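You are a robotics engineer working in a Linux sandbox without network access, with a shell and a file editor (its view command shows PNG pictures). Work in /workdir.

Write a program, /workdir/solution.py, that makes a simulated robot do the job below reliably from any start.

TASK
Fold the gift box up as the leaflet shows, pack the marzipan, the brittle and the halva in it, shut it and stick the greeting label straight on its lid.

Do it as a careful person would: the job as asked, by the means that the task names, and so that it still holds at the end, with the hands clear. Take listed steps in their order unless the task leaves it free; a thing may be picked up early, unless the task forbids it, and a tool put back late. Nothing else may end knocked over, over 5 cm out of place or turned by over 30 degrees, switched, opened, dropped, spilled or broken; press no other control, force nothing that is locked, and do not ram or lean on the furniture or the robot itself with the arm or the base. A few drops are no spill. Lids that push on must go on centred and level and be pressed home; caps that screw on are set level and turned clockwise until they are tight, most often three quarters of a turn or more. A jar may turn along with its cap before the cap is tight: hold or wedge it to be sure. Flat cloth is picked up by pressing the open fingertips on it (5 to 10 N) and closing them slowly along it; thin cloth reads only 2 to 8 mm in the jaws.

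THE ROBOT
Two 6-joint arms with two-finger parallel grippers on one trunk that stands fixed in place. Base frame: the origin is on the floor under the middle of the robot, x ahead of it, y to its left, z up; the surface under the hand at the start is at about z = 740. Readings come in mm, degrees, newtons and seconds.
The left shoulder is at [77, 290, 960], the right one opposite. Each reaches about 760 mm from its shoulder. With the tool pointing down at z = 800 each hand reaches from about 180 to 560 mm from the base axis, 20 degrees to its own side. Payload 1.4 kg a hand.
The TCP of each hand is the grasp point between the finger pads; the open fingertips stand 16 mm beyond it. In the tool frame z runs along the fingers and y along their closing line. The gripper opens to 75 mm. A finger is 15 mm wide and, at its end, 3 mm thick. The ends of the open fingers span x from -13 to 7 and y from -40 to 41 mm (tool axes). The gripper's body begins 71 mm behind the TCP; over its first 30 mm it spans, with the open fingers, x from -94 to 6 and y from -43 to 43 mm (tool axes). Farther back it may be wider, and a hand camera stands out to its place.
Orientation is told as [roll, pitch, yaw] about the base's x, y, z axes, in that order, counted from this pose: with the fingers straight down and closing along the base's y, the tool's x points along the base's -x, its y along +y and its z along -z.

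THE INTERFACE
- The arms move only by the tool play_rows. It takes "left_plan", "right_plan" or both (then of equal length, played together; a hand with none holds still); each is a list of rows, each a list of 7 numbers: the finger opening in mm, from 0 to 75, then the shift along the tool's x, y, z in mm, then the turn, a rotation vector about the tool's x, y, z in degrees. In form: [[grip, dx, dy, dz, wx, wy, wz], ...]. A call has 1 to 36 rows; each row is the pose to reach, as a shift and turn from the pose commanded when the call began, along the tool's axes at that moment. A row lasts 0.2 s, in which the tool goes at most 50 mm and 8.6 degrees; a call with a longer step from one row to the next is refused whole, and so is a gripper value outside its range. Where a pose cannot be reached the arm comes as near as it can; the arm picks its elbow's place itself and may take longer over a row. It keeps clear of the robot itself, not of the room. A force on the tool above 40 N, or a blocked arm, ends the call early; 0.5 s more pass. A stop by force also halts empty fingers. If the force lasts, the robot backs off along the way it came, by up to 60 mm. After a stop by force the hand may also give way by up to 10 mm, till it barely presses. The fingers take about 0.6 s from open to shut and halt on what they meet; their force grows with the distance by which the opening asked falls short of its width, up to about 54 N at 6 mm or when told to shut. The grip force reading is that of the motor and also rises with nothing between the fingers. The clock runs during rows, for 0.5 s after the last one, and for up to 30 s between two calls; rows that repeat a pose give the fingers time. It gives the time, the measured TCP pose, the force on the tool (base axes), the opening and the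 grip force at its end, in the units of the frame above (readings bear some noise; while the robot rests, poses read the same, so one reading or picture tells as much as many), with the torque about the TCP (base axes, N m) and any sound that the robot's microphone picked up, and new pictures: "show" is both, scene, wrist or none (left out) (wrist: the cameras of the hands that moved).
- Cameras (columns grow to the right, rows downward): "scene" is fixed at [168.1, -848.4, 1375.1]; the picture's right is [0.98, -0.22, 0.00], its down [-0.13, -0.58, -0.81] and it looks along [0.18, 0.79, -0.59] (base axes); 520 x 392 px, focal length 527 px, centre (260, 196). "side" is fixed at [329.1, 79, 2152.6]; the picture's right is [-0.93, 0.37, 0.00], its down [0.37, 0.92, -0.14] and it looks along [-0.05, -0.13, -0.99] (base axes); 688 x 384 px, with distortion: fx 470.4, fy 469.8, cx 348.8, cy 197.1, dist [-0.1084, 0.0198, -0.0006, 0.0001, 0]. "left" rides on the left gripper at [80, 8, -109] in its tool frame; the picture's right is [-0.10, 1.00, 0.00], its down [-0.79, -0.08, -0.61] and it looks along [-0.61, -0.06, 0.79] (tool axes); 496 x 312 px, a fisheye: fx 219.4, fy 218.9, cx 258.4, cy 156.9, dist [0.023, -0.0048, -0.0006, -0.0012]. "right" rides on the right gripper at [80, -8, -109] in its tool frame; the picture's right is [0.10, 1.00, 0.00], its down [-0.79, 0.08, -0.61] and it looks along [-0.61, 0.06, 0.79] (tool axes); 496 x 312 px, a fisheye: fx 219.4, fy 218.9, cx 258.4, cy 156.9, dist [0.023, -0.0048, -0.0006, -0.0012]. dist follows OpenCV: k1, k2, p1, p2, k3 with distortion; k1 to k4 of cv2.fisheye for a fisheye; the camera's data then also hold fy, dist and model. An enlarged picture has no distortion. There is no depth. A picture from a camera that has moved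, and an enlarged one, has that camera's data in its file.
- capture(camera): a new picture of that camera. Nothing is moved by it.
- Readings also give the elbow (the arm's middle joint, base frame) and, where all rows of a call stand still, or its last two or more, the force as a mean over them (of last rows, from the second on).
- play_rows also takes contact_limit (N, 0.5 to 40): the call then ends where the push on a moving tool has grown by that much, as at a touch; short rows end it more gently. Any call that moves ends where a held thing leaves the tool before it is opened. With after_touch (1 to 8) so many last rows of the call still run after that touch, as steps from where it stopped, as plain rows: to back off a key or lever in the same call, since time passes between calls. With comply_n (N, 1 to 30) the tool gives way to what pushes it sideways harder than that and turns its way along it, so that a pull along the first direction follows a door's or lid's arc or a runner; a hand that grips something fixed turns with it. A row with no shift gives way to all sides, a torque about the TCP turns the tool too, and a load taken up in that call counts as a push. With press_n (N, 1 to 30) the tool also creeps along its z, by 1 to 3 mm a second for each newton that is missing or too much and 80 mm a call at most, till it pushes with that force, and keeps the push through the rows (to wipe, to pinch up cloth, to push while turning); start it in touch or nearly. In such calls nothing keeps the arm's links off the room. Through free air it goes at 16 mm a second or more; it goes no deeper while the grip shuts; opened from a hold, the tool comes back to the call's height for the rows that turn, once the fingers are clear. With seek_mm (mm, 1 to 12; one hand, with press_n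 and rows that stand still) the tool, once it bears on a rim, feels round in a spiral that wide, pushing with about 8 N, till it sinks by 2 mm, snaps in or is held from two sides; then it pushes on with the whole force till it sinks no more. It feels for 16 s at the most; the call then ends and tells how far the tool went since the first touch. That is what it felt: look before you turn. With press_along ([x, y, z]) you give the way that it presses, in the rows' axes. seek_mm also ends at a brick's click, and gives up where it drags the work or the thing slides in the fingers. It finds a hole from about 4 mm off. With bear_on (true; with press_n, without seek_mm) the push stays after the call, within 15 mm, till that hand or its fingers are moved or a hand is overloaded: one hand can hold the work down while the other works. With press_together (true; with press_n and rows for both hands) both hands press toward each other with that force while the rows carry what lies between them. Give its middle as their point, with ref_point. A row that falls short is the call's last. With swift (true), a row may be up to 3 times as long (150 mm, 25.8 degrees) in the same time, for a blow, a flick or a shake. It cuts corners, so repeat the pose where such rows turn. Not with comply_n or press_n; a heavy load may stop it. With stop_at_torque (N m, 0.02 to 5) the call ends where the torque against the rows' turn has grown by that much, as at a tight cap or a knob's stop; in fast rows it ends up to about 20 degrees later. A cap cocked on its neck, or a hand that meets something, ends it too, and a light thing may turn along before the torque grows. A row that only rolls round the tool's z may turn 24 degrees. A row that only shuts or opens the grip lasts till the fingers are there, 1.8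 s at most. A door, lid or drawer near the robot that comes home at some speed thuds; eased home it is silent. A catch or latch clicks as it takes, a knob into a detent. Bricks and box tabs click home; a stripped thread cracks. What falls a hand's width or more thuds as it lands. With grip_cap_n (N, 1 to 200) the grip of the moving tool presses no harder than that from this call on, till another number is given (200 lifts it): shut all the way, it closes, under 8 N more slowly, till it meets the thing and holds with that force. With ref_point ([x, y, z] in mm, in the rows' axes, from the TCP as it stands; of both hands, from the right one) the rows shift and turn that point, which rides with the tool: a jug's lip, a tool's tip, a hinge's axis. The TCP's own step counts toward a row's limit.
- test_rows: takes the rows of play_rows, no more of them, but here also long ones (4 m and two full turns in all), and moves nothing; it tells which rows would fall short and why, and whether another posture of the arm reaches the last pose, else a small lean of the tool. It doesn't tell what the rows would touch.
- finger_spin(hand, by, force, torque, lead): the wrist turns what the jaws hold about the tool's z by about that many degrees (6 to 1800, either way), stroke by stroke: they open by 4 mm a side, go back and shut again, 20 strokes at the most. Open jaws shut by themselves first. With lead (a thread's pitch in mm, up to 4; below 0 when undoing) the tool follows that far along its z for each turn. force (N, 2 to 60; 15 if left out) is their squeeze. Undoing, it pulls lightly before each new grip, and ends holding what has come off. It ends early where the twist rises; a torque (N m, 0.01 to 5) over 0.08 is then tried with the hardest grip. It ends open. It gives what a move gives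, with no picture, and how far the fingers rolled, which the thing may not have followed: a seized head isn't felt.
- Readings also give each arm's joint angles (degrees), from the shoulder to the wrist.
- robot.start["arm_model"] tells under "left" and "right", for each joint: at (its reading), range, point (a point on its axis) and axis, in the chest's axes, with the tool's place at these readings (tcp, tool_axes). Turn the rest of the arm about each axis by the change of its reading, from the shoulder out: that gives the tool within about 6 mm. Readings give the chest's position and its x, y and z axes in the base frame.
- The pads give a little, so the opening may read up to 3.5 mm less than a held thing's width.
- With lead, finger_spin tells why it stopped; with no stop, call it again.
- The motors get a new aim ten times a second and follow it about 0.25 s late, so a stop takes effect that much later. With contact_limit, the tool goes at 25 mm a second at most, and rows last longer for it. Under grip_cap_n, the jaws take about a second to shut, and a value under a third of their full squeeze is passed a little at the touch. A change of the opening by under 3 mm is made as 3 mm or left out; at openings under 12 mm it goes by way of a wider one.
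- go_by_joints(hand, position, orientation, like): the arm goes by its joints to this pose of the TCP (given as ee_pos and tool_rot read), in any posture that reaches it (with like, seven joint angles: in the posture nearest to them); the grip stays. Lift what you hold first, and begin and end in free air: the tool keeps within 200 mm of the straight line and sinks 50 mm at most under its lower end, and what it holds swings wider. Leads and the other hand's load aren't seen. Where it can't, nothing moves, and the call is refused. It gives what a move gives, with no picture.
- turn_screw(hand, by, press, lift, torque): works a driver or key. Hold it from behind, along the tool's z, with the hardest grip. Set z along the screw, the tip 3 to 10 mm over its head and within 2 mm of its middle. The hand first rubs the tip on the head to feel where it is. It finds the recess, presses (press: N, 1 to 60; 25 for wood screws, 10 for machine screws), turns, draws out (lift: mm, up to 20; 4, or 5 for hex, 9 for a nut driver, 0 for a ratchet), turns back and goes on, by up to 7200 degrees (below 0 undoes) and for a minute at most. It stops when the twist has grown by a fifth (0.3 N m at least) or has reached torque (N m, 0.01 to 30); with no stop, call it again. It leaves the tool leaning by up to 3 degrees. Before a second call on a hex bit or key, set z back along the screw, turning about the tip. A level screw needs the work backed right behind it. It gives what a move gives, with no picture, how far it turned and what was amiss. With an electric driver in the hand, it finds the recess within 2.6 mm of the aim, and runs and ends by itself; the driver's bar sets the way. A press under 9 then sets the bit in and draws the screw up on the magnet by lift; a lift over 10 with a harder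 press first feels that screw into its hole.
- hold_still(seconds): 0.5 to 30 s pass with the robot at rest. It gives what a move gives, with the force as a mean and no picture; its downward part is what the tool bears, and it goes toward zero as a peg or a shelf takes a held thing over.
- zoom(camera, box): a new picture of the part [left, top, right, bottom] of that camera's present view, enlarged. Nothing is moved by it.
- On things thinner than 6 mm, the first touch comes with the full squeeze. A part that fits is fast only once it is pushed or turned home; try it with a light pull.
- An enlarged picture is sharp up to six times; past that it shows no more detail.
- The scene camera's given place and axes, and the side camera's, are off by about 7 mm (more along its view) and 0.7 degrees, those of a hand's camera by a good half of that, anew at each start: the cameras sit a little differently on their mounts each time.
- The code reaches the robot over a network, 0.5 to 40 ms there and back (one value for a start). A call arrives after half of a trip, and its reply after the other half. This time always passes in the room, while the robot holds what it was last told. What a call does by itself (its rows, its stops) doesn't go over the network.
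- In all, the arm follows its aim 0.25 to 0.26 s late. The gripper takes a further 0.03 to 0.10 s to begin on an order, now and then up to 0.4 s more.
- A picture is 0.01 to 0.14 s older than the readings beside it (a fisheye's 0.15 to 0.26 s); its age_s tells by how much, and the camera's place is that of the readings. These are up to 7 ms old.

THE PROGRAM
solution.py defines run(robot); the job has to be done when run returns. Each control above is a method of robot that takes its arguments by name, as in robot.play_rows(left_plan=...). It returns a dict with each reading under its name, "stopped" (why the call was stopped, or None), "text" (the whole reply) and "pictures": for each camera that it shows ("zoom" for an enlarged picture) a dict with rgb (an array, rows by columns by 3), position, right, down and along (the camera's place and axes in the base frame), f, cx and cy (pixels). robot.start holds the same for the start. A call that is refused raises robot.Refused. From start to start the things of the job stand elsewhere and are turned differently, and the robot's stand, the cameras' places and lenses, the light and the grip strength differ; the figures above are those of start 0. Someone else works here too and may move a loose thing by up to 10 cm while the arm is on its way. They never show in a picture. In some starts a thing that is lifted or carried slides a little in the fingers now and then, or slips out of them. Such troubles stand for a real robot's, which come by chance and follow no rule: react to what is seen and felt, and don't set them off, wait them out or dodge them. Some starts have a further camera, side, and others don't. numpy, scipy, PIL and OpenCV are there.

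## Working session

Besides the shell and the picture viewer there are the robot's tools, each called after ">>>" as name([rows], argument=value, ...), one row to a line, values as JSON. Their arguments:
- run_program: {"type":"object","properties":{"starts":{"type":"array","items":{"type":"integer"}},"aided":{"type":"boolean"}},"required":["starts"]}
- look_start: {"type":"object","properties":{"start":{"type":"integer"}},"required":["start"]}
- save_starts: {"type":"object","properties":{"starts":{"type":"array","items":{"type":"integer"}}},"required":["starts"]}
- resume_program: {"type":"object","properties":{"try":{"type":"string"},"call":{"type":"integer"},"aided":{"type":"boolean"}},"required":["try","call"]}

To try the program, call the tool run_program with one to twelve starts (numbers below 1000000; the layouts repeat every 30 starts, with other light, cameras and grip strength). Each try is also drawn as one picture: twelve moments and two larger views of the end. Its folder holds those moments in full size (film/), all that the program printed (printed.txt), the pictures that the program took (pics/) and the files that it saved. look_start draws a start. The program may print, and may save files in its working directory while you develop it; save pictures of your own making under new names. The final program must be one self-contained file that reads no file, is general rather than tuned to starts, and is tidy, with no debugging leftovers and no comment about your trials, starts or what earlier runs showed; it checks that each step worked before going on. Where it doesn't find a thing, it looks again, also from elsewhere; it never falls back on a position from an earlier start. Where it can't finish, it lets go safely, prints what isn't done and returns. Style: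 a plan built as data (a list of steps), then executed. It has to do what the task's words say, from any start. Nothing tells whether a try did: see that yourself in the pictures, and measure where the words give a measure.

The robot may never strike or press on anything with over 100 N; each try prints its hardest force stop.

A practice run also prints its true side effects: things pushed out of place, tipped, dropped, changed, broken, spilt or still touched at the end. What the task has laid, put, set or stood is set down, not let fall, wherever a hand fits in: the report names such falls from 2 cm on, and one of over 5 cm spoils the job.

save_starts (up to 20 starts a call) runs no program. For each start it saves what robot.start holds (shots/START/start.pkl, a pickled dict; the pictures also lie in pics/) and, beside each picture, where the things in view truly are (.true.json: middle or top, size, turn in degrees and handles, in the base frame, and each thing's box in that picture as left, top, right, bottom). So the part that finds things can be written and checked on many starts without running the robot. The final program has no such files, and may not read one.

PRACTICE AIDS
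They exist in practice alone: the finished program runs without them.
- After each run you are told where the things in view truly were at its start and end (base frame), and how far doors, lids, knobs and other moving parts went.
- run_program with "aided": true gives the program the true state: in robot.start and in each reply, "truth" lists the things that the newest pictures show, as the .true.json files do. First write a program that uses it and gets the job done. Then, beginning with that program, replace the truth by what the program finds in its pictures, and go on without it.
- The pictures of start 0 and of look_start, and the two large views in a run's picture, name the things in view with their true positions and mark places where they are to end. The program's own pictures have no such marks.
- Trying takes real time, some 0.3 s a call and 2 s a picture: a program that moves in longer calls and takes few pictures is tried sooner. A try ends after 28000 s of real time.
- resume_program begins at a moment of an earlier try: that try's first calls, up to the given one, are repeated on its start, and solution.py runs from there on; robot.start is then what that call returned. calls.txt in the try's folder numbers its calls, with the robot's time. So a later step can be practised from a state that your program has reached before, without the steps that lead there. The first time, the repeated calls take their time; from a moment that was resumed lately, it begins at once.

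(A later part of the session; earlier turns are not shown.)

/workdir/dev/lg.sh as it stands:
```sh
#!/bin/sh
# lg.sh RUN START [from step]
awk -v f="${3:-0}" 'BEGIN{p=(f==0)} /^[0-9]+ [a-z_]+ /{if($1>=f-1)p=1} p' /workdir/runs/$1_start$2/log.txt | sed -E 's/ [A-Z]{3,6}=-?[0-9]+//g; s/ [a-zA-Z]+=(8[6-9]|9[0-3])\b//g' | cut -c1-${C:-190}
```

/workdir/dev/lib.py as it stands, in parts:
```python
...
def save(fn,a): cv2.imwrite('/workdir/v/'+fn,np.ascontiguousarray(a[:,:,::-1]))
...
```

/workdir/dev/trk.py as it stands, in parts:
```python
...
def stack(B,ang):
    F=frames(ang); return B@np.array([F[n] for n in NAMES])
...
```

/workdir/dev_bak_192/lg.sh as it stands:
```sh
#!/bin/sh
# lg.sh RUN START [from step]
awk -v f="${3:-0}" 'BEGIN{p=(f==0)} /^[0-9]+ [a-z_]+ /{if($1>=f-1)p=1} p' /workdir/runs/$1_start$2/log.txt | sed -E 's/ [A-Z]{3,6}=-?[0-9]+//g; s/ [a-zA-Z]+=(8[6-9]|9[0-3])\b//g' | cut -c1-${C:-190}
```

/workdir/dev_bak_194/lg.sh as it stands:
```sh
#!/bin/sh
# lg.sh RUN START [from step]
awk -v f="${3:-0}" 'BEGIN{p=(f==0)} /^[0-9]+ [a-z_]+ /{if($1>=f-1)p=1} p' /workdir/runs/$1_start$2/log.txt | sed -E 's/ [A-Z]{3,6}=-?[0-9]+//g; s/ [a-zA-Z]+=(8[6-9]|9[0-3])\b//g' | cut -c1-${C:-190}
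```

View /workdir/v/a.png

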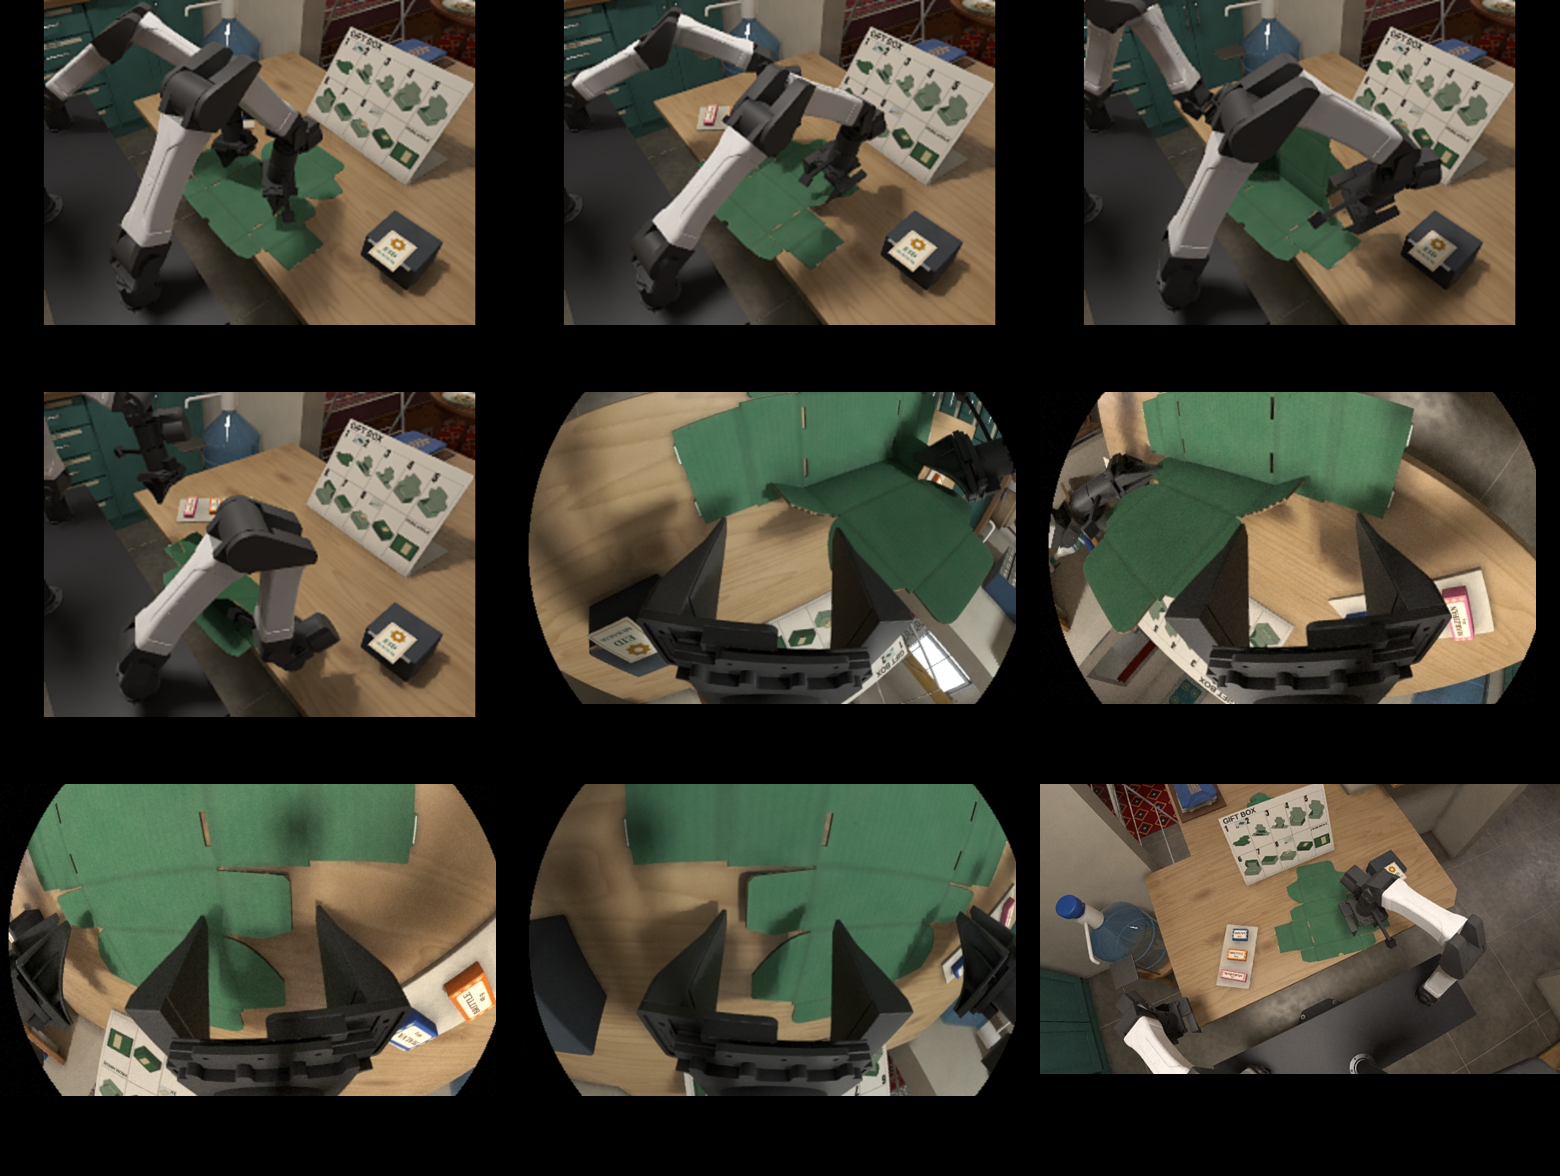

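```bash
cd /workdir; sed -n 1,60p dev/vis.py | cut -c1-240; ls shots/23 shots/23/pics; sed -n 105,130p dev/core.py | cut -c1-260
```

```text
def robust_fit(res,x,scale,steps=4,prior=None,eps=1e-2):
    """Gauss-Newton with Cauchy weights; prior: 1/sigma for each unknown. Returns the unknowns, the misses and the normal matrix."""
    x=np.array(x,float); P=np.zeros(len(x)) if prior is None else np.asarray(prior,float)**2
    for _ in range(steps):
        r=res(x); J=np.stack([(res(x+eps*e)-r)/eps for e in np.eye(len(x))],1)
        d=np.zeros(len(x))
        for _ in range(5):
            w=1/(1+((r+J@d)/scale)**2)/scale**2
            A=J.T@(J*w[:,None])+np.diag(P+1e-9); d=-np.linalg.solve(A,J.T@(w*r)+P*x)
        x=x+d
    return x,res(x),A
def peak(d,s):
    k=np.clip(np.argmax(d,1),1,d.shape[1]-2); a,b,c=np.take_along_axis(d,k[:,None]+[-1,0,1],1).T
    return s[k]+(s[1]-s[0])*np.clip(.5*(a-c)/np.minimum(a-2*b+c,-1e-6),-1,1),b
FINGER_BACK=[(6,3.3,11),(6,4.2,6),(6,5.3,0),(6,6.35,-6),(6,7.6,-12),(6,9.95,-18),(6,12.45,-24),(6,15,-30)]
FINGER_PAD=[(-9.7,.4,12),(-14.3,.4,7),(-19.8,.4,0),(-23.9,.4,-7),(-28.2,.4,-14)]
FINGER_END=[(6,1.5,14.8)]
def finger_edges(gap):
    P=np.array(FINGER_BACK+FINGER_PAD+FINGER_END)+[0,gap/2,0]; D=np.array([(0,1,0)]*8+[(0,-1,0)]*5+[(0,0,1.)])
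    return np.vstack([P,P*[1,-1,1]]),np.vstack([D,D*[1,-1,1]])
def fit_mount(pics,X,gap):
    p=pics[0]; img=cv2.GaussianBlur(np.mean([q['rgb'][...,1] for q in pics],0).astype(np.float32),(0,0),.6); P,D=finger_edges(gap)
    def fit(m):
        for reach in (14,8,5,4,3,3,2.5,2.5):
            u=project(p,P,X@delta(m)); n=project(p,P+D,X@delta(m))-u; n/=np.linalg.norm(n,axis=1)[:,None]
            s=np.arange(-reach-1,reach+1.1,.5); pr=sample(img,u[:,None]+s[None,:,None]*n[:,None])
            if reach>4: pr=np.log(pr+20)
            shift,step=peak(pr[:,4:]-pr[:,:-4],s[2:-2]); t=u+shift[:,None]*n
            m,r,A=robust_fit(lambda m:((project(p,P,X@delta(m))-t)*n).sum(1),m,max(.4,reach/5),2,1/MOUNT_SPREAD)
        return (np.sqrt(np.maximum(step,0))/(1+r**2)).sum(),m,A
    return max((fit(np.array([0,y,z,0,0,0.])) for y,z in product((-3,0,3),(-9,0,9))),key=lambda f:f[0])[1:]
MOUNT_SPREAD=np.array([2.5,2.5,4.5,.3,.3,.3])
shots/23:
pics
start.pkl

shots/23/pics:
000_left.json
000_left.png
000_left.true.json
000_right.json
000_right.png
000_right.true.json
000_scene.json
000_scene.png
000_scene.true.json
000_side.json
000_side.png
000_side.true.json
        for push in np.arange(np.linalg.norm(force)+3,most,3):
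            s.follow({h:[(T,gap,along*push)]},hold=3); print('   insist',round(push),ints(s.bot.err(h)),ints(s.bot.r[h+'_wrist_force']))
            if s.frame[h][:3,:3]@along@s.bot.err(h)>-2: return True
        return False
    def expect(s,ok,otherwise):
        if not ok: raise Trouble(otherwise)
    def gripping(s,what,*hs): s.expect(min(s.arm[h].gap for h in hs)>.8,what+' is not in the jaws')
    def wait(s,seconds): s.bot.take(s.robot.hold_still(seconds=seconds))
    def find_blank(s):
        """Searches the pictures of all cameras for the flat blank; if need be, again with the hands elsewhere."""
        for spot in (None,(330,240,980),(400,140,960)):
            if spot: s.move(mm=35,deg=7,hold=2,**{h:(at(np.multiply(spot,[1,S[h],1]),hand(h,15)),OPEN) for h in H})
            views=[s.view(c) for c in s.robot.start['pictures']]
            fits=[Fit(views,B,s.ang).refine({},(15,15,5),(24,16,10,6,4,2.5)) for B in search(views,planar(350,-30,0,CARD_Z),s.ang,220,45,2)]
            f=max(fits,key=Fit.score)
            if f.sound(): break
        s.expect(f.sound(),'the blank is not to be made out')
        s.B=f.B; s.frame={h:s.B for h in H}; s.least_x=s.B[0,3]-65-.9*abs(yaw_of(s.B))
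    def calibrate(s):
        """Looks at the flat blank from several postures and fits each arm's joint offsets and camera mount."""
        x,y=np.clip(s.B[0,3]+50,340,420),s.B[1,3]*.7; shots={h:[] for h in H}
        s.move(mm=35,deg=7,**{h:T_(a.pose()[:3,:3],np.r_[a.pose()[:2,3],max(a.pose()[2,3],950)]) for h,a in s.arm.items()})
        for dx,dy,z,*turn in ((-20,150,930,10,0,0),(20,120,870,0,-25,-20),(-30,170,860,48,5,0),(30,180,875,30,-25,25),(-40,150,885,20,-5,85),(10,165,845,20,0,10)):
            s.move(mm=35,deg=7,hold=3,**{h:(T_(hand(h,*turn),[x+dx,y+S[h]*dy,z]),OPEN) for h in H})
            for h,a in s.arm.items():
                v=s.view(h); f=Fit([v],s.B,s.ang).refine({},(.01,.01,.01),(26,18,12,8,5,3,2.5))
```

```bash
cd /workdir; cat dev/steps.py | cut -c1-260; for k in 97 108; do C=200 dev/lg.sh 198 $k take_label; done
```

```text
from collections import Counter, namedtuple
# A stage: what it does, how to tell that it is done, the hinges that it works (with their ranges), and its steps.
Stage=namedtuple('Stage','name done hinges steps')
def folded(*sides,**least):
    """A test that one of these hinges is bent far enough, or that one of these sides is locked."""
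    return lambda job:any(job.ang[hinge]>angle for hinge,angle in least.items()) or not job.locked.isdisjoint(sides)
def build_plan():
    plan=[Stage('find the blank',lambda job:job.calibrated,{},[('find_blank',),('calibrate',)]),
          Stage('find the sweets and the label',lambda job:job.label is not None,{},[('find_things',)]),
          Stage('fold the back wall up',folded(*H,back=60,front=14),dict(back=(0,100),earBL=(0,60),earBR=(0,60)),[('drag_blank',),('prise_back_ears',),('raise_back',),('crease_back',)]),
          Stage('fold the front wall up',lambda job:'front' in job.creased,dict(front=(0,100),earFL=(-33,50),earFR=(-33,50)),[('lift_front',),('raise_front',),('flatten_front_ears',),('crease_front',)])]
    for h in ('right','left'):
        for wall,word in (('F','front'),('B','back')):
            ear='ear'+wall+LR[h]; plan.append(Stage(f'fold the {h} {word} ear in',folded(h,**{ear:62}),{ear:(0,100)},[('fetch_box',),('crease_ear',h,wall)]))
    for h,before,steady in (('right',[],('hold_back_wall','left')),('left',[('hold_side_wall','right')],('hold_side_wall','right'))):
        outer='outer'+LR[h]
        plan.append(Stage(f'lift the {h} side flap',folded(h,**{outer:33}),{outer:(0,90)},[('slide_box',h,372,420),*before,('lift_side',h)]))
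        plan.append(Stage(f'roll the {h} side over the ears',lambda job,h=h:h in job.locked,{outer:(0,90)},[steady,('roll_side',h),('lock_side',h)]))
    for name in SWEETS:
        first=[('slide_box','lid',372,385)]*(name==SWEETS[0])
        plan.append(Stage(f'pack the {name}',lambda job,name=name:name in job.packed,{},[*first,('park','right'),('pick',name),('pack',name)]))
    for h in ('right','left'):
        wing='wing'+LR[h]; plan.append(Stage(f'fold the {h} wing of the lid in',lambda job,wing=wing:wing in job.creased,{wing:(0,110)},[('hold_tuck',OTHER[h]),('crease_wing',h)]))
    return plan+[Stage('fold the tuck flap',folded(tuck=45,lid=30),dict(tuck=(0,100)),[('hold_tuck','right'),('pin_box','left'),('fold_tuck','right')]),
                 Stage('shut the lid',lambda job:'lid' in job.creased,dict(lid=(-10,92),tuck=(0,100)),[('pin_box','left'),('lower_lid','right'),('press_lid','right')]),
                 Stage('lay the label on the lid',lambda job:job.laid,{},[('take_label',),('stick_label',)]),
                 Stage('press the label on',lambda job:job.labelled,{},[('smooth_label',),('check_label',)])]
TRIES=4
# Besides a step's own checks: what fitting a model to a useless picture may end in.
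SETBACKS=(Trouble,ArithmeticError,ValueError,LookupError,cv2.error)
class Job(Label):
    def withdraw(s):
        """Lets go of the card and draws both hands back the way that their fingers came."""
        s.holding=set(); queue=sorted(H,key=lambda h:-s.arm[h].goal[2,3])
        for h in queue:
            a=s.arm[h]; clear=up(back_off(a.goal,60),10)
            try:
                if s.laden(h): s.move(**{h:up(a.goal,max(0,(850 if h=='left' else 900)-tf(a.goal,TIP)[2]))})
                elif tf(a.goal,TIP)[2]<900:
                    gap=max(a.grip,min(OPEN,a.gap+20)*(a.gap>1)); s.move(kw=dict(grip_cap_n=200),**{h:[(a.goal,gap)]*3+[back_off(a.goal,15),clear,planar(0,S[h]*25,0,45)@clear]})
            except Trouble:
                if len(queue)<5: queue.append(h)
    def perform(s,name,*args): getattr(s,name)(*args)
    def attempt(s,stage,steps):
        try:
            for step in steps: s.perform(*step)
        except SETBACKS+(s.robot.Refused,) as trouble:
            print(f'{stage.name}: {trouble}'); s.perform('recover',stage.hinges)
    def recover(s,hinges):
        """Clears the hands and finds out afresh, from one viewpoint after another, how the box lies."""
        for rise in (0,60,-30):
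            try:
                s.check_load(); s.withdraw()
                for h in H if s.calibrated else ():
                    s.travel(h,up(s.home_pose(h),rise),None if s.laden(h) else OPEN)
                    if s.arm[h].lost: s.bot.resync(h)
                if s.calibrated: s.look(*H,scan=hinges)
                break
            except SETBACKS+(s.robot.Refused,) as trouble: print(f'looking again: {trouble}')
        s.locked|={h for h in H if 'click' in s.bot.heard and s.ang['outer'+LR[h]]>82 and s.ang['top'+LR[h]]+s.ang['inner'+LR[h]]>165}
    def work(s,plan):
        """Carries out the first stage that is not done, over and over. Returns the stages that are left undone."""
        tries=Counter()
        while (undone:=[stage for stage in plan if not stage.done(s)]) and tries[undone[0].name]<TRIES:
            tries[undone[0].name]+=1; s.attempt(undone[0],undone[0].steps)
        return undone
    def give_up(s):
        """Sets down what is still carried and draws the hands back."""
        s.attempt(Stage('let go',None,{},[]),[('lay_aside',h) for h in s.bot.carrying]+[('withdraw',)])
0 find_blank @ 4 317,-31,-7,0  
1 calibrate @ 23 317,-31,-7,0  
   found marzipan=0.33 brittle=0.88 halva=0.68 label=1.00
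   found marzipan=0.75 brittle=0.88 halva=0.68 label=1.00
    marz 13,-7,-2    brit 14,-6,-1    halv 13,-6,-3    gree 2,-4,-0
2 find_things @ 28 317,-31,-7,0  
3 drag_blank @ 31 317,-31,-7,0  
   floor -1.5>0.9 F9 -1.5>-0.1 F10
4 prise_back_ears @ 40 318,-32,-7,0  earBL=16 earBR=17
   to 400,0,5
5 raise_back @ 50 400,3,6,0 earBL=56 earBR=59
to right
6 crease_back @ 66 400,8,9,0 earBL=5 earBR=13
to left 0
   hold -0.0 -1.3 -3,-2,21
   floor -1.5>0.6 F11
   hold 1.4 -2.2 -3,-3,22
7 lift_front @ 87 402,9,8,0 back=78 earBR=13 front=24
to left
8 raise_front @ 94 408,14,5,0 back=75 earBR=13 front=51
9 flatten_front_ears @ 101 408,14,5,0  back=75 earBR=13 front=42
to left
   insist 8 10,1,5 -2,2,11
   insist 8 11,2,4 -7,3,11
10 crease_front @ 113 408,14,5,0 earBL=5 earBR=13 earFL=-14 earFR=-21
11 fetch_box @ 113 408,14,5,0 earBL=5 earBR=13 earFL=-14 earFR=-21
   hold 0.4 -0.9 -2,2,20
   ahead 0
12 crease_ear right F @ 125 407,14,5,0 back=75 earBL=5 earFL=-14 front=83
13 fetch_box @ 125 407,14,5,0 back=75 earBL=5 earFL=-14 front=83
   hold 1.2 -1.0 -4,3,20
   ahead 0
14 crease_ear right B @ 137 408,13,5,0 back=68 earBL=5 earFL=-14 front=83
15 fetch_box @ 137 408,13,5,0 back=68 earBL=5 earFL=-14 front=83
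   hold -0.0 -1.1 2,0,19
   ahead 0
16 crease_ear left F @ 151 408,13,5,0  back=68 earFL=85 front=82
17 fetch_box @ 151 408,13,5,0  back=68 earFL=85 front=82
   hold 0.4 -1.4 -0,-2,20
   ahead 0
18 crease_ear left B @ 163 408,14,5,0 back=68 earFL=85 front=83
   to 372,10,0
19 slide_box right @ 177 366,14,1,0 earFL=85
   hold 0.1 -1.1 -4,4,22
   floor -1.5>-2.5 F8
   floor -3.5>-2.9 F8
20 lift_side right @ 194 366,14,1,0 back=68 earFL=85 front=85 innerR=6 topR=18
21 hold_back_wall left @ 199 364,14,4,0 earFL=85 innerR=6 topR=18
   HITCH stopped in row 5 (right hand): the held thing left the tool; the commanded pose is now the 381,-83,763 F0,0,0 F-2,-1,3
   press 17 6 -5,-2,12 4,6,4 16.6
   press 13 8 -2,1,17 4,7,4 13.2
   press 9.5 8 -1,-1,16 4,7,4 11.0
   press 6 8 -2,-1,16 4,7,4 9.8
22 roll_side right @ 206 369,18,3,0 earFL=84 innerR=110 topR=69
   press 6 13 1,2,20 2,5,2 9.1
   HEARD 208 click, click
   press 9.5 13 0,2,17 3,5,1 10.8
23 lock_side right @ 214 368,17,1,0 earFL=84
24 slide_box left @ 214 368,17,1,0 earFL=84
25 hold_side_wall right @ 218 367,15,1,0
   floor -1.5>-0.1 F12
26 lift_side left @ 229 368,10,1,0 innerL=11 topL=12
27 hold_side_wall right @ 229 368,10,1,0 innerL=11 topL=12
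   press 17 6 -8,0,17 3,-12,11 19.2
   HEARD 233 click, click
   HITCH stopped in row 4 (left hand): the held thing left the tool; the commanded pose is now the  381,107,760 F0,-1,3 F-1,-0,4
   press 13 8 -2,-3,17 4,-7,6 13.0
28 roll_side left @ 234 369,9,0,0
29 lock_side left @ 240 368,11,1,0
   to 372,-20,5
  look#39 r 352 0.65 d5,-0,-1
30 slide_box lid @ 253 364,-17,5,0
31 park right @ 254 364,-17,5,0
   spot marzipan 0.99 3,1,-3 e -2,6,2
   reach -2,1,1
   spot marzipan 1.00 1,-1,1 e -2,1,1
   reach -3,1,2
   gap 31.7 0,-32,180 True 60
32 pick marzipan @ 264 364,-17,5,0
   in hand 1.00 1,-0,2 -0,-0,-0
   lies 4,51,10,179,0 53
33 pack marzipan @ 276 364,-17,5,0
34 park right @ 277 364,-17,5,0
   spot brittle 1.00 -0,4,0 e -3,4,-0
   reach -2,1,1
   spot brittle 0.92 -1,-1,1 e -2,1,1
   reach 2,0,3
   gap 41.5 0,-32,180 True 70
35 pick brittle @ 288 364,-17,5,0
   in hand 1.00 0,-0,1 0,0,-0
   lies 1,-58,10,178,0 -49
36 pack brittle @ 300 364,-17,6,0
37 park right @ 301 364,-17,6,0
   spot halva 0.95 -3,8,2 e -3,1,-1
   reach -3,2,-1
   spot halva 0.98 -2,0,2 e -3,2,-1
   reach 1,-0,5
   gap 45.6 0,-22,180 True 74
38 pick halva @ 311 364,-17,6,0
   in hand 0.77 2,0,3 -0,-1,-0
   lies 1,5,10,179,0 8
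39 pack halva @ 323 364,-17,6,0
40 hold_tuck left @ 328 364,-19,8,0
  look#45 r 400 0.63 d1,0,-2
   wing 147 87
41 crease_wing right @ 334 364,-20,8,0
42 hold_tuck right @ 340 363,-19,8,0
   wing 147 82
   wing 160 87
   wing 160 97
43 crease_wing left @ 358 377,-19,0,0 wingL=98
44 hold_tuck right @ 358 377,-19,0,0 wingL=98
   pin 4 -46,96,63 2,3,11
   pin 10 -47,97,62 -4,4,14
45 pin_box left @ 365 377,-20,0,0 wingL=98
46 fold_tuck right @ 370 379,-21,0,0 tuck=67 wingL=98
47 pin_box left @ 370 379,-21,0,0 tuck=67 wingL=98
   lid -3,-1,5  lid=48.0 tuck=115.6
   HITCH stopped in row 7 (right hand): the held thing left the tool; the commanded pose is now the 346,-52,821 F0,1,3 F-1,1,2
   lid -3,-0,6  lid=75.4 tuck=115.6
48 lower_lid right @ 377 379,-22,0,0 lid=75 tuck=116 wingL=98
  look#57 lr 916 0.76 d6,-2,-1(98)
49 press_lid right @ 385 387,-20,1,0 wingL=98
   label 0.97 1.00 -6,0,5
   reach -4,-1,-6
   label 0.95 0.90 -0,-0,-2
   reach 2,0,1
   pinch 0.85 0.86 -29,1,3 [  5.  14. 147. -23. 103. -78.]
50 take_label @ 397 387,-20,1,0 wingL=98
   tilt 28
  look#58 l 271 0.80 d4,-5,-1(98)
   0.21 0.79 [ 6.4 -3.2 15.8] [-2.3 25.2 -4.2] 82,-344,74,-17,1
lay the label on the lid: the label is not in the jaws
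  look#59 lr 913 0.78 d7,-3,-1(98)
52 recover @ 412 387,-20,1,0 wingL=98
   label 0.97 1.00 2,-1,3
   reach -2,-0,-4
   label 0.97 0.90 0,1,-2
   reach 0,0,1
   pinch 0.87 0.86 -31,-0,2 [  4.  14. 147. -23. 103. -78.]
53 take_label @ 424 387,-20,1,0 wingL=98
   tilt 28
  look#60 l 278 0.80 d4,-3,-1(98)
   0.22 0.81 [ 6.3 -1.6 14.3] [-2.3 26.5 -3.2] 82,-344,74,-17,1
lay the label on the lid: the label is not in the jaws
  look#61 lr 903 0.81 d6,-2,-1(98)
55 recover @ 439 387,-20,1,0 wingL=98
   label 0.97 1.00 -0,-1,2
   reach -3,-2,-5
   label 0.97 0.89 0,-0,-2
   reach 1,2,1
   pinch 0.89 0.88 -30,1,2 [  4.  14. 147. -23. 103. -78.]
56 take_label @ 451 387,-20,1,0 wingL=98
   tilt 28
  look#62 l 255 0.73 d2,-7,-1(98)
   1.00 0.79 [ 1.3 -0.4 11.8] [-0.2 34.9  0.2] 7,3,98,-1,35
57 stick_label @ 463 387,-20,1,0 wingL=98
58 smooth_label @ 466 387,-20,1,0 wingL=98
  look#63 lr 923 0.83 d4,-2,-1(98)
The label lies 4 mm from the lid's middle, 1 degrees off straight.
59 check_label @ 470 387,-20,1,0 wingL=98
0 find_blank @ 4 345,-86,18,0  
1 calibrate @ 23 345,-86,18,0  
   found marzipan=0.92 brittle=0.95 halva=0.92 label=0.96
    marz 6,-11,-3    brit 5,-5,-2    halv 5,-4,-2    gree -10,-4,-1
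2 find_things @ 26 345,-86,18,0  
3 drag_blank @ 29 345,-86,18,0  
   floor -1.5>-0.5 F10 -1.5>-0.5 F9
4 prise_back_ears @ 38 345,-85,19,0  earBL=18 earBR=17
   to 400,-20,-5
5 raise_back @ 46 415,-5,-4,1 earBL=58 earBR=58
to left
6 crease_back @ 62 414,-9,-3,0 earBL=12 earBR=6
to left 10
   hold -2.1 -1.8 -5,-4,22
   floor -1.5>0.5 F11
   hold -0.5 -2.7 -8,-5,26
7 lift_front @ 83 416,-9,-3,0 back=78 earBR=6 front=27
to left
8 raise_front @ 90 423,-5,-6,0 back=75 earBR=6 front=49
9 flatten_front_ears @ 97 424,-5,-6,0 back=75 earBR=6 front=42
to left
   insist 8 2,-0,14 -4,6,17
   insist 11 12,-0,6 -5,3,13
   insist 8 12,-1,6 -6,3,10
10 crease_front @ 110 424,-5,-7,0 earBL=12 earBR=6 earFR=-13
11 fetch_box @ 110 424,-5,-7,0 earBL=12 earBR=6 earFR=-13
   hold 0.7 -1.2 3,0,20
   ahead 0
12 crease_ear right F @ 122 424,-4,-6,0  back=75 earBL=12 front=82
13 fetch_box @ 122 424,-4,-6,0  back=75 earBL=12 front=82
   hold 0.6 -1.6 -2,0,18
   ahead 0
14 crease_ear right B @ 134 424,-5,-6,0 back=70 earBL=12 front=82
15 fetch_box @ 134 424,-5,-6,0 back=70 earBL=12 front=82
   hold -1.5 -2.3 -3,0,19
   ahead 0
16 crease_ear left F @ 148 424,-5,-6,0 back=70 earFL=85 front=81
17 fetch_box @ 148 424,-5,-6,0 back=70 earFL=85 front=81
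   hold -1.8 -2.3 -5,-4,19
   ahead -6
18 crease_ear left B @ 160 425,-4,-6,0 back=70 earFL=85 front=84
   to 372,-30,0
19 slide_box right @ 174 379,-27,2,0 earBL=85 earFL=85
   hold 0.0 -1.7 -3,2,22
   floor -1.5>-5.5 F8
   floor -6.5>-5.7 F8
20 lift_side right @ 191 378,-28,1,0 back=70 earBL=85 earFL=85 innerR=8 topR=15
21 hold_back_wall left @ 196 377,-28,4,0 earFL=84 innerR=8 topR=15
   press 17 6 -9,0,18 5,12,12 19.4
   press 13 8 -12,-5,19 6,10,11 16.5
   HEARD 201 click, click
   HITCH stopped in row 4 (right hand): the held thing left the tool; the commanded pose is now the 381,-129,761 F1,0,0 F-2,0,4
   press 9.5 8 3,4,3 1,5,1 10.0
22 roll_side right @ 202 382,-26,4,0 earFL=84
23 lock_side right @ 208 381,-26,2,0 earFL=84
24 slide_box left @ 208 381,-26,2,0 earFL=84
25 hold_side_wall right @ 212 380,-27,3,0
   floor -1.5>-0.9 F11
26 lift_side left @ 223 379,-30,2,0 innerL=8 topL=16
27 hold_side_wall right @ 223 379,-30,2,0 innerL=8 topL=16
   press 17 6 -7,0,17 3,-10,11 20.0
   press 13 8 -11,5,18 2,-9,10 17.6
   HEARD 228 click, click
   HITCH stopped in row 2 (left hand): the held thing left the tool; the commanded pose is now the  382,61,761 F1,0,0 F-1,-1,2
   press 9.5 8 -4,-1,15 4,-5,5 9.5
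28 roll_side left @ 229 380,-32,2,0 innerL=98 topL=83
29 lock_side left @ 235 379,-31,2,0 topL=83
   to 372,-20,5
30 slide_box lid @ 248 378,-16,7,0 innerL=96 topL=83
31 park right @ 249 378,-16,7,0 innerL=96 topL=83
   spot marzipan 0.99 1,3,0 e -3,2,1
   reach 0,2,1
   spot marzipan 1.00 1,1,-0 e 0,2,1
   reach -1,-0,2
   gap 31.9 0,-32,0 True 60
32 pick marzipan @ 259 378,-16,7,0
   in hand 1.00 -1,-0,1 0,-1,1
   lies 4,54,10,-1,0 56
33 pack marzipan @ 271 378,-16,7,0 innerL=96 topL=83
34 park right @ 272 378,-16,7,0 innerL=96 topL=83
   spot brittle 1.00 -0,-5,-4 e -1,4,-3
   reach -2,1,0
   spot brittle 0.98 0,-2,2 e -2,1,0
   reach -1,-1,3
   gap 41.6 0,-32,180 True 70
35 pick brittle @ 283 378,-16,7,0
   in hand 0.93 -1,0,2 0,-1,0
   lies 4,-50,10,-180,0 -49
36 pack brittle @ 295 378,-16,7,0
37 park right @ 296 378,-16,7,0
   spot halva 0.93 5,5,1 e -1,3,-1
   reach -2,2,-1
   spot halva 0.97 -0,4,2 e -2,2,-1
   reach -2,0,2
   gap 45.6 0,-22,0 True 74
38 pick halva @ 308 378,-16,7,0 topL=83
   in hand 0.77 -2,-0,-3 0,2,0
   lies 3,8,10,-0,0 9
39 pack halva @ 320 378,-16,7,0 innerL=96 topL=83
40 hold_tuck left @ 325 376,-18,9,0 topL=83
   wing 147 92
41 crease_wing right @ 331 378,-23,9,0 topL=83 wingR=94
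42 hold_tuck right @ 337 378,-22,8,0 innerL=96 topL=83 wingR=94
   wing 147 91
43 crease_wing left @ 343 380,-22,7,0 innerL=96 topL=83 wingR=94
44 hold_tuck right @ 343 380,-22,7,0 innerL=96 topL=83 wingR=94
   pin 4 -45,94,63 -1,2,8
   pin 10 -45,96,62 -2,2,13
45 pin_box left @ 350 380,-23,7,0 innerL=96 topL=83 wingR=94
46 fold_tuck right @ 355 382,-22,8,0 innerL=96 topL=83 tuck=66 wingR=94
47 pin_box left @ 355 382,-22,8,0 innerL=96 topL=83 tuck=66 wingR=94
   lid -3,-4,6  lid=43.2 tuck=118.7
   HITCH stopped in row 8 (right hand): the held thing left the tool; the commanded pose is now the 343,-56,822 F-1,2,2 F-1,-1,2
   lid -5,-7,-1  lid=77.5 tuck=117.1
48 lower_lid right @ 362 383,-22,9,0 innerL=96 lid=78 topL=83 tuck=117 wingR=94
49 press_lid right @ 370 391,-17,8,0 innerL=96 topL=83 wingR=94
   label 0.97 1.00 -8,-2,7
   reach -6,1,-8
   reach -0,-0,0
   label 0.97 0.93 -1,1,-3
   reach -2,1,-5
   pinch 0.87 0.86 -32,1,-4 [-10.   5. 161. -33.  88. -91.]
50 take_label @ 383 391,-17,8,0 innerL=96 topL=83
   tilt 28
   0.22 0.76 [ 5.9 -2.4 15.9] [-2.6 25.1 -4. ] -9,-394,74,-23,0
lay the label on the lid: the label is not in the jaws
52 recover @ 398 391,-17,8,0 innerL=96 topL=83 wingR=94
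   label 0.97 1.00 4,-5,3
   reach -2,-0,-5
   label 0.95 0.90 -1,1,-2
   reach 1,0,1
   pinch 0.94 0.89 -30,1,3 [ -8.   5. 158. -29.  93. -85.]
53 take_label @ 410 391,-17,8,0 innerL=96 topL=83
   tilt 28
   1.00 0.71 [ 8.  -2.5  9.9] [ 0.2 34.2  1.6] 15,0,98,1,35
   1.00 0.78 [ 1.6 -2.1 10. ] [ 0.2 34.7 -0.2] 8,2,98,-0,35
54 stick_label @ 425 391,-18,8,0 innerL=96 topL=83
55 smooth_label @ 428 391,-18,8,0 innerL=96 topL=83 wingR=94
The label lies 7 mm from the lid's middle, 1 degrees off straight.
56 check_label @ 432 391,-18,8,0 innerL=96 topL=83 wingR=94
```

```bash
cd /workdir; cat dev/label.py | cut -c1-300; grep -h "pinch\|not in the jaws" runs/19[0-8]_*/log.txt | grep -B1 -i "label is not\|pinch" | cut -c1-60 | awk '{printf "%s | ", $0} END{print ""}' | cut -c1-4000
```

```text
LID_TOP=64.6; LID_MIDDLE=1.8; PINCHED=11; DROOP=5
# A white label looks a little larger than it is, and so this much nearer to the left hand's camera.
GLARE=np.array([-2,5,0])
# The share of the label's first offset, along x, y and z, that is put down to that camera misjudging its distance.
DEPTH_DOUBT=np.array([0,.29,.37])
class Label(Lid):
    def label_grip(s):
        """How the right hand can both take the label and lay it: the tool's pose at the pinched spot, with the label straight ahead."""
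        def cost(G):
            take=s.label@planar(PINCHED-42.5,0,0)@T_(Ry(45),[0,0,0])@G; lay=s.B@T_(Ry(34),[-30,0,70])@G
            return sum(s.posture('right',T)[1] for T in (take,back_off(take,50),lay,up(lay,60)))
        options=[(side,lean,at([0,0,0],Ry(-90)@hand('right',lean,0,side))) for side in (90,-90) for lean in range(-20,41,10)]
        return min(options,key=lambda o:10*cost(o[2])+abs(o[1])*.1+(o[0]<0))[2]
    def spot_label(s):
        """Looks for the label with the right hand's camera. Returns how far it is from where it was last seen."""
        v=s.view('right'); old=s.label; T,share,shown=fit_block(v,'label',old,(12,12,5,.01,.01,10))
        if share*shown<.6:
            T,share=find_label(v)
            if share<.5: return np.inf
        print('   label',f'{share:.2f} {shown:.2f}',ints(T[:3,3]-old[:3,3]))
        s.label=T; return np.linalg.norm(T[:2,3]-old[:2,3])+abs(yaw_of(inv(old)@T))
    def take_label(s):
        """Pinches the end of the label that stands over the feeder's edge, and peels it off."""
        if s.peeled: return
        h='right'; gap=36; s.let_go('left'); s.park('left')
        def pinch(x=0,z=0): return s.label@T_(Ry(45),[PINCHED-41+x,0,z])@s.pinch
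        for _ in range(4):
            s.pinch=s.label_grip(); s.travel(h,back_off(pinch(0,15),70),gap); off=s.spot_label()
            if off==np.inf: s.label=s.hunt('label')['label']
            if off>40: continue
            s.reach(h,back_off(pinch(),35))
            if s.spot_label()<10 and s.reach(h,pinch(),s.trimmed(h,pinch())): break
        else: raise Trouble('the hand does not get to the label')
        s.check_pinch(); s.shut(h,25); s.wait(1); s.peeled=True
        s.move(mm=8,hold=2,**{h:[pinch(-6,8),pinch(-25,25),pinch(-45,75)]})
    def stick_label(s):
        """Holds the label over the lid till the left hand's camera sees it straight, lays it down from its far end and pins it."""
        h='right'; free=85-PINCHED; end=np.array([LID_MIDDLE+42.5,0,LID_TOP])+GLARE
        def held(tilt,slope,rise=0):
            si,co=sincos(slope); return T_(Ry(tilt),end+[-free*co*(1-((tilt-slope)/170)**2),0,rise+free*si])@s.pinch
        tilt=next((a for a in (28,33,38) if s.in_reach(h,s.frame[h]@held(a,0))),44); F=s.frame[h]; slope=tilt+DROOP; bias=None; print('   tilt',tilt)
        s.travel(h,F@held(tilt,slope,45),0,[np.array([(0,0,90.)])])
        s.travel('left',s.frame['left']@back_off(at([20,5,95],hand('left',32,0,90)),65),0)
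        for _ in range(5):
            s.move(mm=10,hold=2,**{h:[F@held(tilt,slope,z) for z in (20,12)]}); s.look('left')
            L,share,shown=fit_block(s.view('left'),'label',s.frame['left']@at(end+[0,0,12],Ry(slope),[42.5,0,0]),(8,8,6,4,6,5),(22,14,8,4,3))
            L=inv(s.frame['left'])@L; tip=tf(L,[42.5,0,0]); turn=np.degrees(np.arctan2(-L[0,1],L[1,1]))
            print(f'   {share:.2f} {shown:.2f}',tip-end,logR(L[:3,:3]),s.label_truth())
            s.peeled=share*shown>.45; s.expect(s.peeled,'the label is not in the jaws')
            if bias is None: bias=np.array([0,1,1])*np.clip((tip-end-[0,0,10.5])@DEPTH_DOUBT,-5,5)
            tip-=bias
            if np.linalg.norm((tip-end-[0,0,12])*[1,1,.5])<2.2 and abs(turn)<1: break
            F=F@interp(np.eye(4),planar(*end[:2],0,end[2]+12)@inv(planar(*tip[:2],turn,tip[2])),.85)
        s.move(mm=5,hold=2,**{h:[F@held(tilt,a) for a in np.linspace(slope,10,5)]})
        P=at([18,8,LID_TOP],hand('left',35,0,90)); s.follow({'left':[(up(P,25),0),(P,0),(P,0,[0,0,-7])]},hold=3); s.holding={'left'}
        s.peeled,s.laid=False,True; T=held(tilt,10); s.move(hold=4,kw=dict(grip_cap_n=200),**{h:(F@T,12)})
        s.move(mm=5,**{h:(F@planar(-28,0,0)@T,12)}); s.move(mm=20,**{h:[(F@planar(x,y,0,z)@T,12) for x,y,z in ((-40,-25,45),(-25,-140,80))]})
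        s.travel(h,s.home_pose(h),OPEN)
    def smooth_label(s):
        """Presses the label on all along its length."""
        h='left'; way=[]
        for x in np.linspace(36,-36,6):
            P=at([LID_MIDDLE+x,0,LID_TOP],hand(h,20,0,90)); way+=[(up(P,14),0),(P,0),(P,0,[0,0,-8]),(P,0,[0,0,-8]),(P,0),(up(P,14),0),(up(P,14),0)]
        if h not in s.holding: s.travel(h,s.frame[h]@up(way[0][0],10),0)
        s.holding=set(); s.follow({h:[(up(inv(s.frame[h])@s.arm[h].goal,14),0)]*2+way+[(up(P,60),0)]})
    def check_label(s):
        """Looks whether the lid is still shut, and the label straight in its middle."""
        s.creased.remove('lid'); s.survey(lid=(60,92)); s.expect(s.ang['lid']>84,'the lid has come open'); s.creased.add('lid')
        meant=s.frame['left']@planar(LID_MIDDLE,0,0,LID_TOP)
        L,share,shown=fit_block(s.view('left'),'label',meant,reaches=(22,14,8,4,3)); x,y,turn=place_of(inv(meant)@L)
        s.expect(share*shown>.45,'the label is not to be seen on the lid'); s.labelled=True
        print(f"The label lies {np.hypot(x,y):.0f} mm from the lid's middle, {abs(turn):.0f} degrees off straight.")
   pinch 0.83 0.83 -28,-1,4 [ -20.    9.  153.  -29.   75. - |    pinch 0.97 0.83 -29,-1,1 [  -5.   18.  154.  -39.   86. - |    pinch 0.85 0.76 -28,-2,6 [ -5.   2. 162. -29.  84. -92.] |    pinch 0.93 0.83 -32,1,-2 [ -15.   12.  154.  -32.   77. - |    pinch 0.98 0.82 -32,-1,1 [   6.   12.  162.  -43.   92. - |    pinch 0.86 0.88 -30,1,2 [ -5.  32. 119. -13. 100. -77.] |    pinch 0.95 0.83 -33,1,-4 [ -15.   12.  155.  -33.   78. - |    pinch 0.94 0.89 -29,3,4 [ 17.   7. 152. -16. 118. -57.] |    pinch 0.95 0.85 -32,-0,0 [ -16.   16.  149.  -29.   79. - |    pinch 1.00 0.81 -30,1,1 [-55.  19. 141.  18.  40.  26.] |    pinch 0.98 0.79 -31,0,0 [-51.  44.  97.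  44.  41.  17.] |    pinch 0.86 0.89 -29,2,1 [ 27.   9. 152. -10. 122. -51.] |    pinch 1.00 0.81 -32,-1,-0 [-52.  35. 113.  39.  43.  13.] |    pinch 0.84 0.89 -29,0,2 [ -5.   7. 156. -27. 102. -75.] |    pinch 0.84 0.88 -28,0,2 [  1.  16. 143. -22. 111. -71.] |    pinch 0.89 0.88 -30,2,2 [ 21.  25. 126.  -1. 121. -48.] |    pinch 0.87 0.86 -32,1,-4 [-10.   5. 161. -33.  88. -91.] | lay the label on the lid: the label is not in the jaws |    pinch 0.94 0.89 -30,1,3 [ -8.   5. 158. -29.  93. -85.] | -- | fold the front wall up: the ear is not in the jaws |    pinch 0.85 0.86 -29,1,3 [  5.  14. 147. -23. 103. -78.] | lay the label on the lid: the label is not in the jaws |    pinch 0.87 0.86 -31,-0,2 [  4.  14. 147. -23. 103. -78.] | lay the label on the lid: the label is not in the jaws |    pinch 0.89 0.88 -30,1,2 [  4.  14. 147. -23. 103. -78.] |    pinch 0.86 0.88 -30,-0,1 [ 10.  12. 148. -16. 117. -62.] | 
```

```bash
cd /workdir; cat dev/base.py | grep -n "def project" -A14 | cut -c1-220; grep -n "def check_pinch" -A8 dev/*.py | cut -c1-260; grep -n "def shut" -A6 dev/*.py | cut -c1-260; python3 - <<'E'
import pickle,json,numpy as np,cv2
from PIL import Image, ImageDraw
out=[]
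for k in (23,12,29,21,4,1,16,24):
    d=pickle.load(open(f'/workdir/shots/{k}/start.pkl','rb')); p=d['pictures']['scene']
    X,Y=np.meshgrid(np.arange(650,100,-1.5),np.arange(300,-450,-2),indexing='ij')
    P=np.stack([X,Y,0*X+740],-1)-np.array(p['position']); a,b,c=(P@np.array(p[n]) for n in('right','down','along'))
    im=cv2.remap(p['rgb'],(p['cx']+p['f']*a/c).astype('f4'),(p['cy']+p['f']*b/c).astype('f4'),cv2.INTER_LINEAR)
    m=Image.fromarray(im); D=ImageDraw.Draw(m)
    for x in range(150,451,50):
        r=(650-x)/1.5; D.line([(0,r),(375,r)],fill=(255,255,0),width=1); D.text((2,r-11),str(x),fill=(255,255,0))
    D.text((170,2),str(k),fill=(255,0,0)); out.append(m)
o=Image.new('RGB',(375*4,367*2))
for i,m in enumerate(out): o.paste(m,((i%4)*375,(i//4)*367))
o.save('/workdir/v/a.png')
E
```

```text
22:def project(p,P,T=None):
23-    if T is None: T=camT(p)
24-    Q=(np.asarray(P,float)-T[:3,3])@T[:3,:3]
25-    f=p['f']; fy=p.get('fy',f)
26-    if p.get('model')=='fisheye':
27-        r=np.hypot(Q[...,0],Q[...,1])+1e-9; th=np.minimum(np.arctan2(r,Q[...,2]),1.5); k=p['dist']
28-        d=th*(1+k[0]*th**2+k[1]*th**4+k[2]*th**6+k[3]*th**8)/r
29-        x,y=Q[...,0]*d,Q[...,1]*d
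30-    else:
31-        x,y=Q[...,0]/Q[...,2],Q[...,1]/Q[...,2]
32-        if 'dist' in p:
33-            k=p['dist']; r2=x*x+y*y; d=1+k[0]*r2+k[1]*r2**2+k[4]*r2**3
34-            x,y=x*d+2*k[2]*x*y+k[3]*(r2+2*x*x),y*d+k[2]*(r2+2*y*y)+2*k[3]*x*y
35-    return np.stack([f*x+p['cx'],fy*y+p['cy']],-1)
36-def loadpic(fn):
dev/all.py:45:    def check_pinch(s): pass
dev/all.py-46-    def reach(s,h,T,aim=None): s.move(**{h:T}); return True
dev/all.py-47-    def label_truth(s): return ''
dev/all.py-48-    def shut(s,*a): pass
dev/all.py-49-    def state(s,*a): return ''
dev/all.py-50-    def press_side(s,h,*p): s.follow({h:[s.astride(h,8)]}); s.bot.heard.append('click')
dev/all.py-51-def make(i):
dev/all.py-52-    global job
dev/all.py-53-    d,T=shot(i); r=Mock(); r.start=d; s=job=Dry(r); b=T['gift box']; s.B=planar(*b['centre'][:2],b['yaw']+90,CARD_Z); s.frame={h:s.B for h in H}; s.least_x=s.B[0,3]-65-.9*abs(yaw_of(s.B))
--
dev/drv.py:34:    def check_pinch(s):
dev/drv.py-35-        T,share,shown=fit_block(s.view('right'),'label',s.label,(12,12,5,.01,.01,10)); print('   pinch',f'{share:.2f} {shown:.2f}',ints(tf(inv(T)@s.arm['right'].pose(),TIP)),s.arm['right'].q.round())
dev/drv.py-36-    def label_truth(s): return s.rel('greeting label',90)
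dev/drv.py-37-    def lies(s,name): s.view('left'); print('   lies',s.rel(name),round(s.packed[name]))
dev/drv.py-38-    def view(s,camera):
dev/drv.py-39-        v=super().view(camera); s.views.append((s.step,camera,v.p,v.C,{h:(a.pose(),a.gap) for h,a in s.arm.items()},dict(s.robot.things))); return v
dev/drv.py-40-    def true_B(s):
dev/drv.py-41-        t=s.robot.things.get('gift box')
dev/drv.py-42-        if not t: return s.B
dev/all.py:48:    def shut(s,*a): pass
dev/all.py-49-    def state(s,*a): return ''
dev/all.py-50-    def press_side(s,h,*p): s.follow({h:[s.astride(h,8)]}); s.bot.heard.append('click')
dev/all.py-51-def make(i):
dev/all.py-52-    global job
dev/all.py-53-    d,T=shot(i); r=Mock(); r.start=d; s=job=Dry(r); b=T['gift box']; s.B=planar(*b['centre'][:2],b['yaw']+90,CARD_Z); s.frame={h:s.B for h in H}; s.least_x=s.B[0,3]-65-.9*abs(yaw_of(s.B))
dev/all.py-54-    s.sweets={n:planar(*T[n]['centre'][:2],T[n]['yaw'],BOARD_Z) for n in SWEETS}; L=T['greeting label']; s.label=planar(*L['centre'][:2],L['yaw']+90,LABEL_Z); s.calibrated=True
--
dev/pack.py:36:    def shut(s,h,force):
dev/pack.py-37-        """Closes the jaws with no more than this force, and waits till they have come to rest."""
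dev/pack.py-38-        s.move(hold=2,kw=dict(grip_cap_n=force),**{h:(s.arm[h].goal,0)})
dev/pack.py-39-        for _ in range(8):
dev/pack.py-40-            gap=s.arm[h].gap; s.bot.take(s.robot.hold_still(seconds=.5))
dev/pack.py-41-            if gap-s.arm[h].gap<.4: break
dev/pack.py-42-    def trimmed(s,h,T):
```

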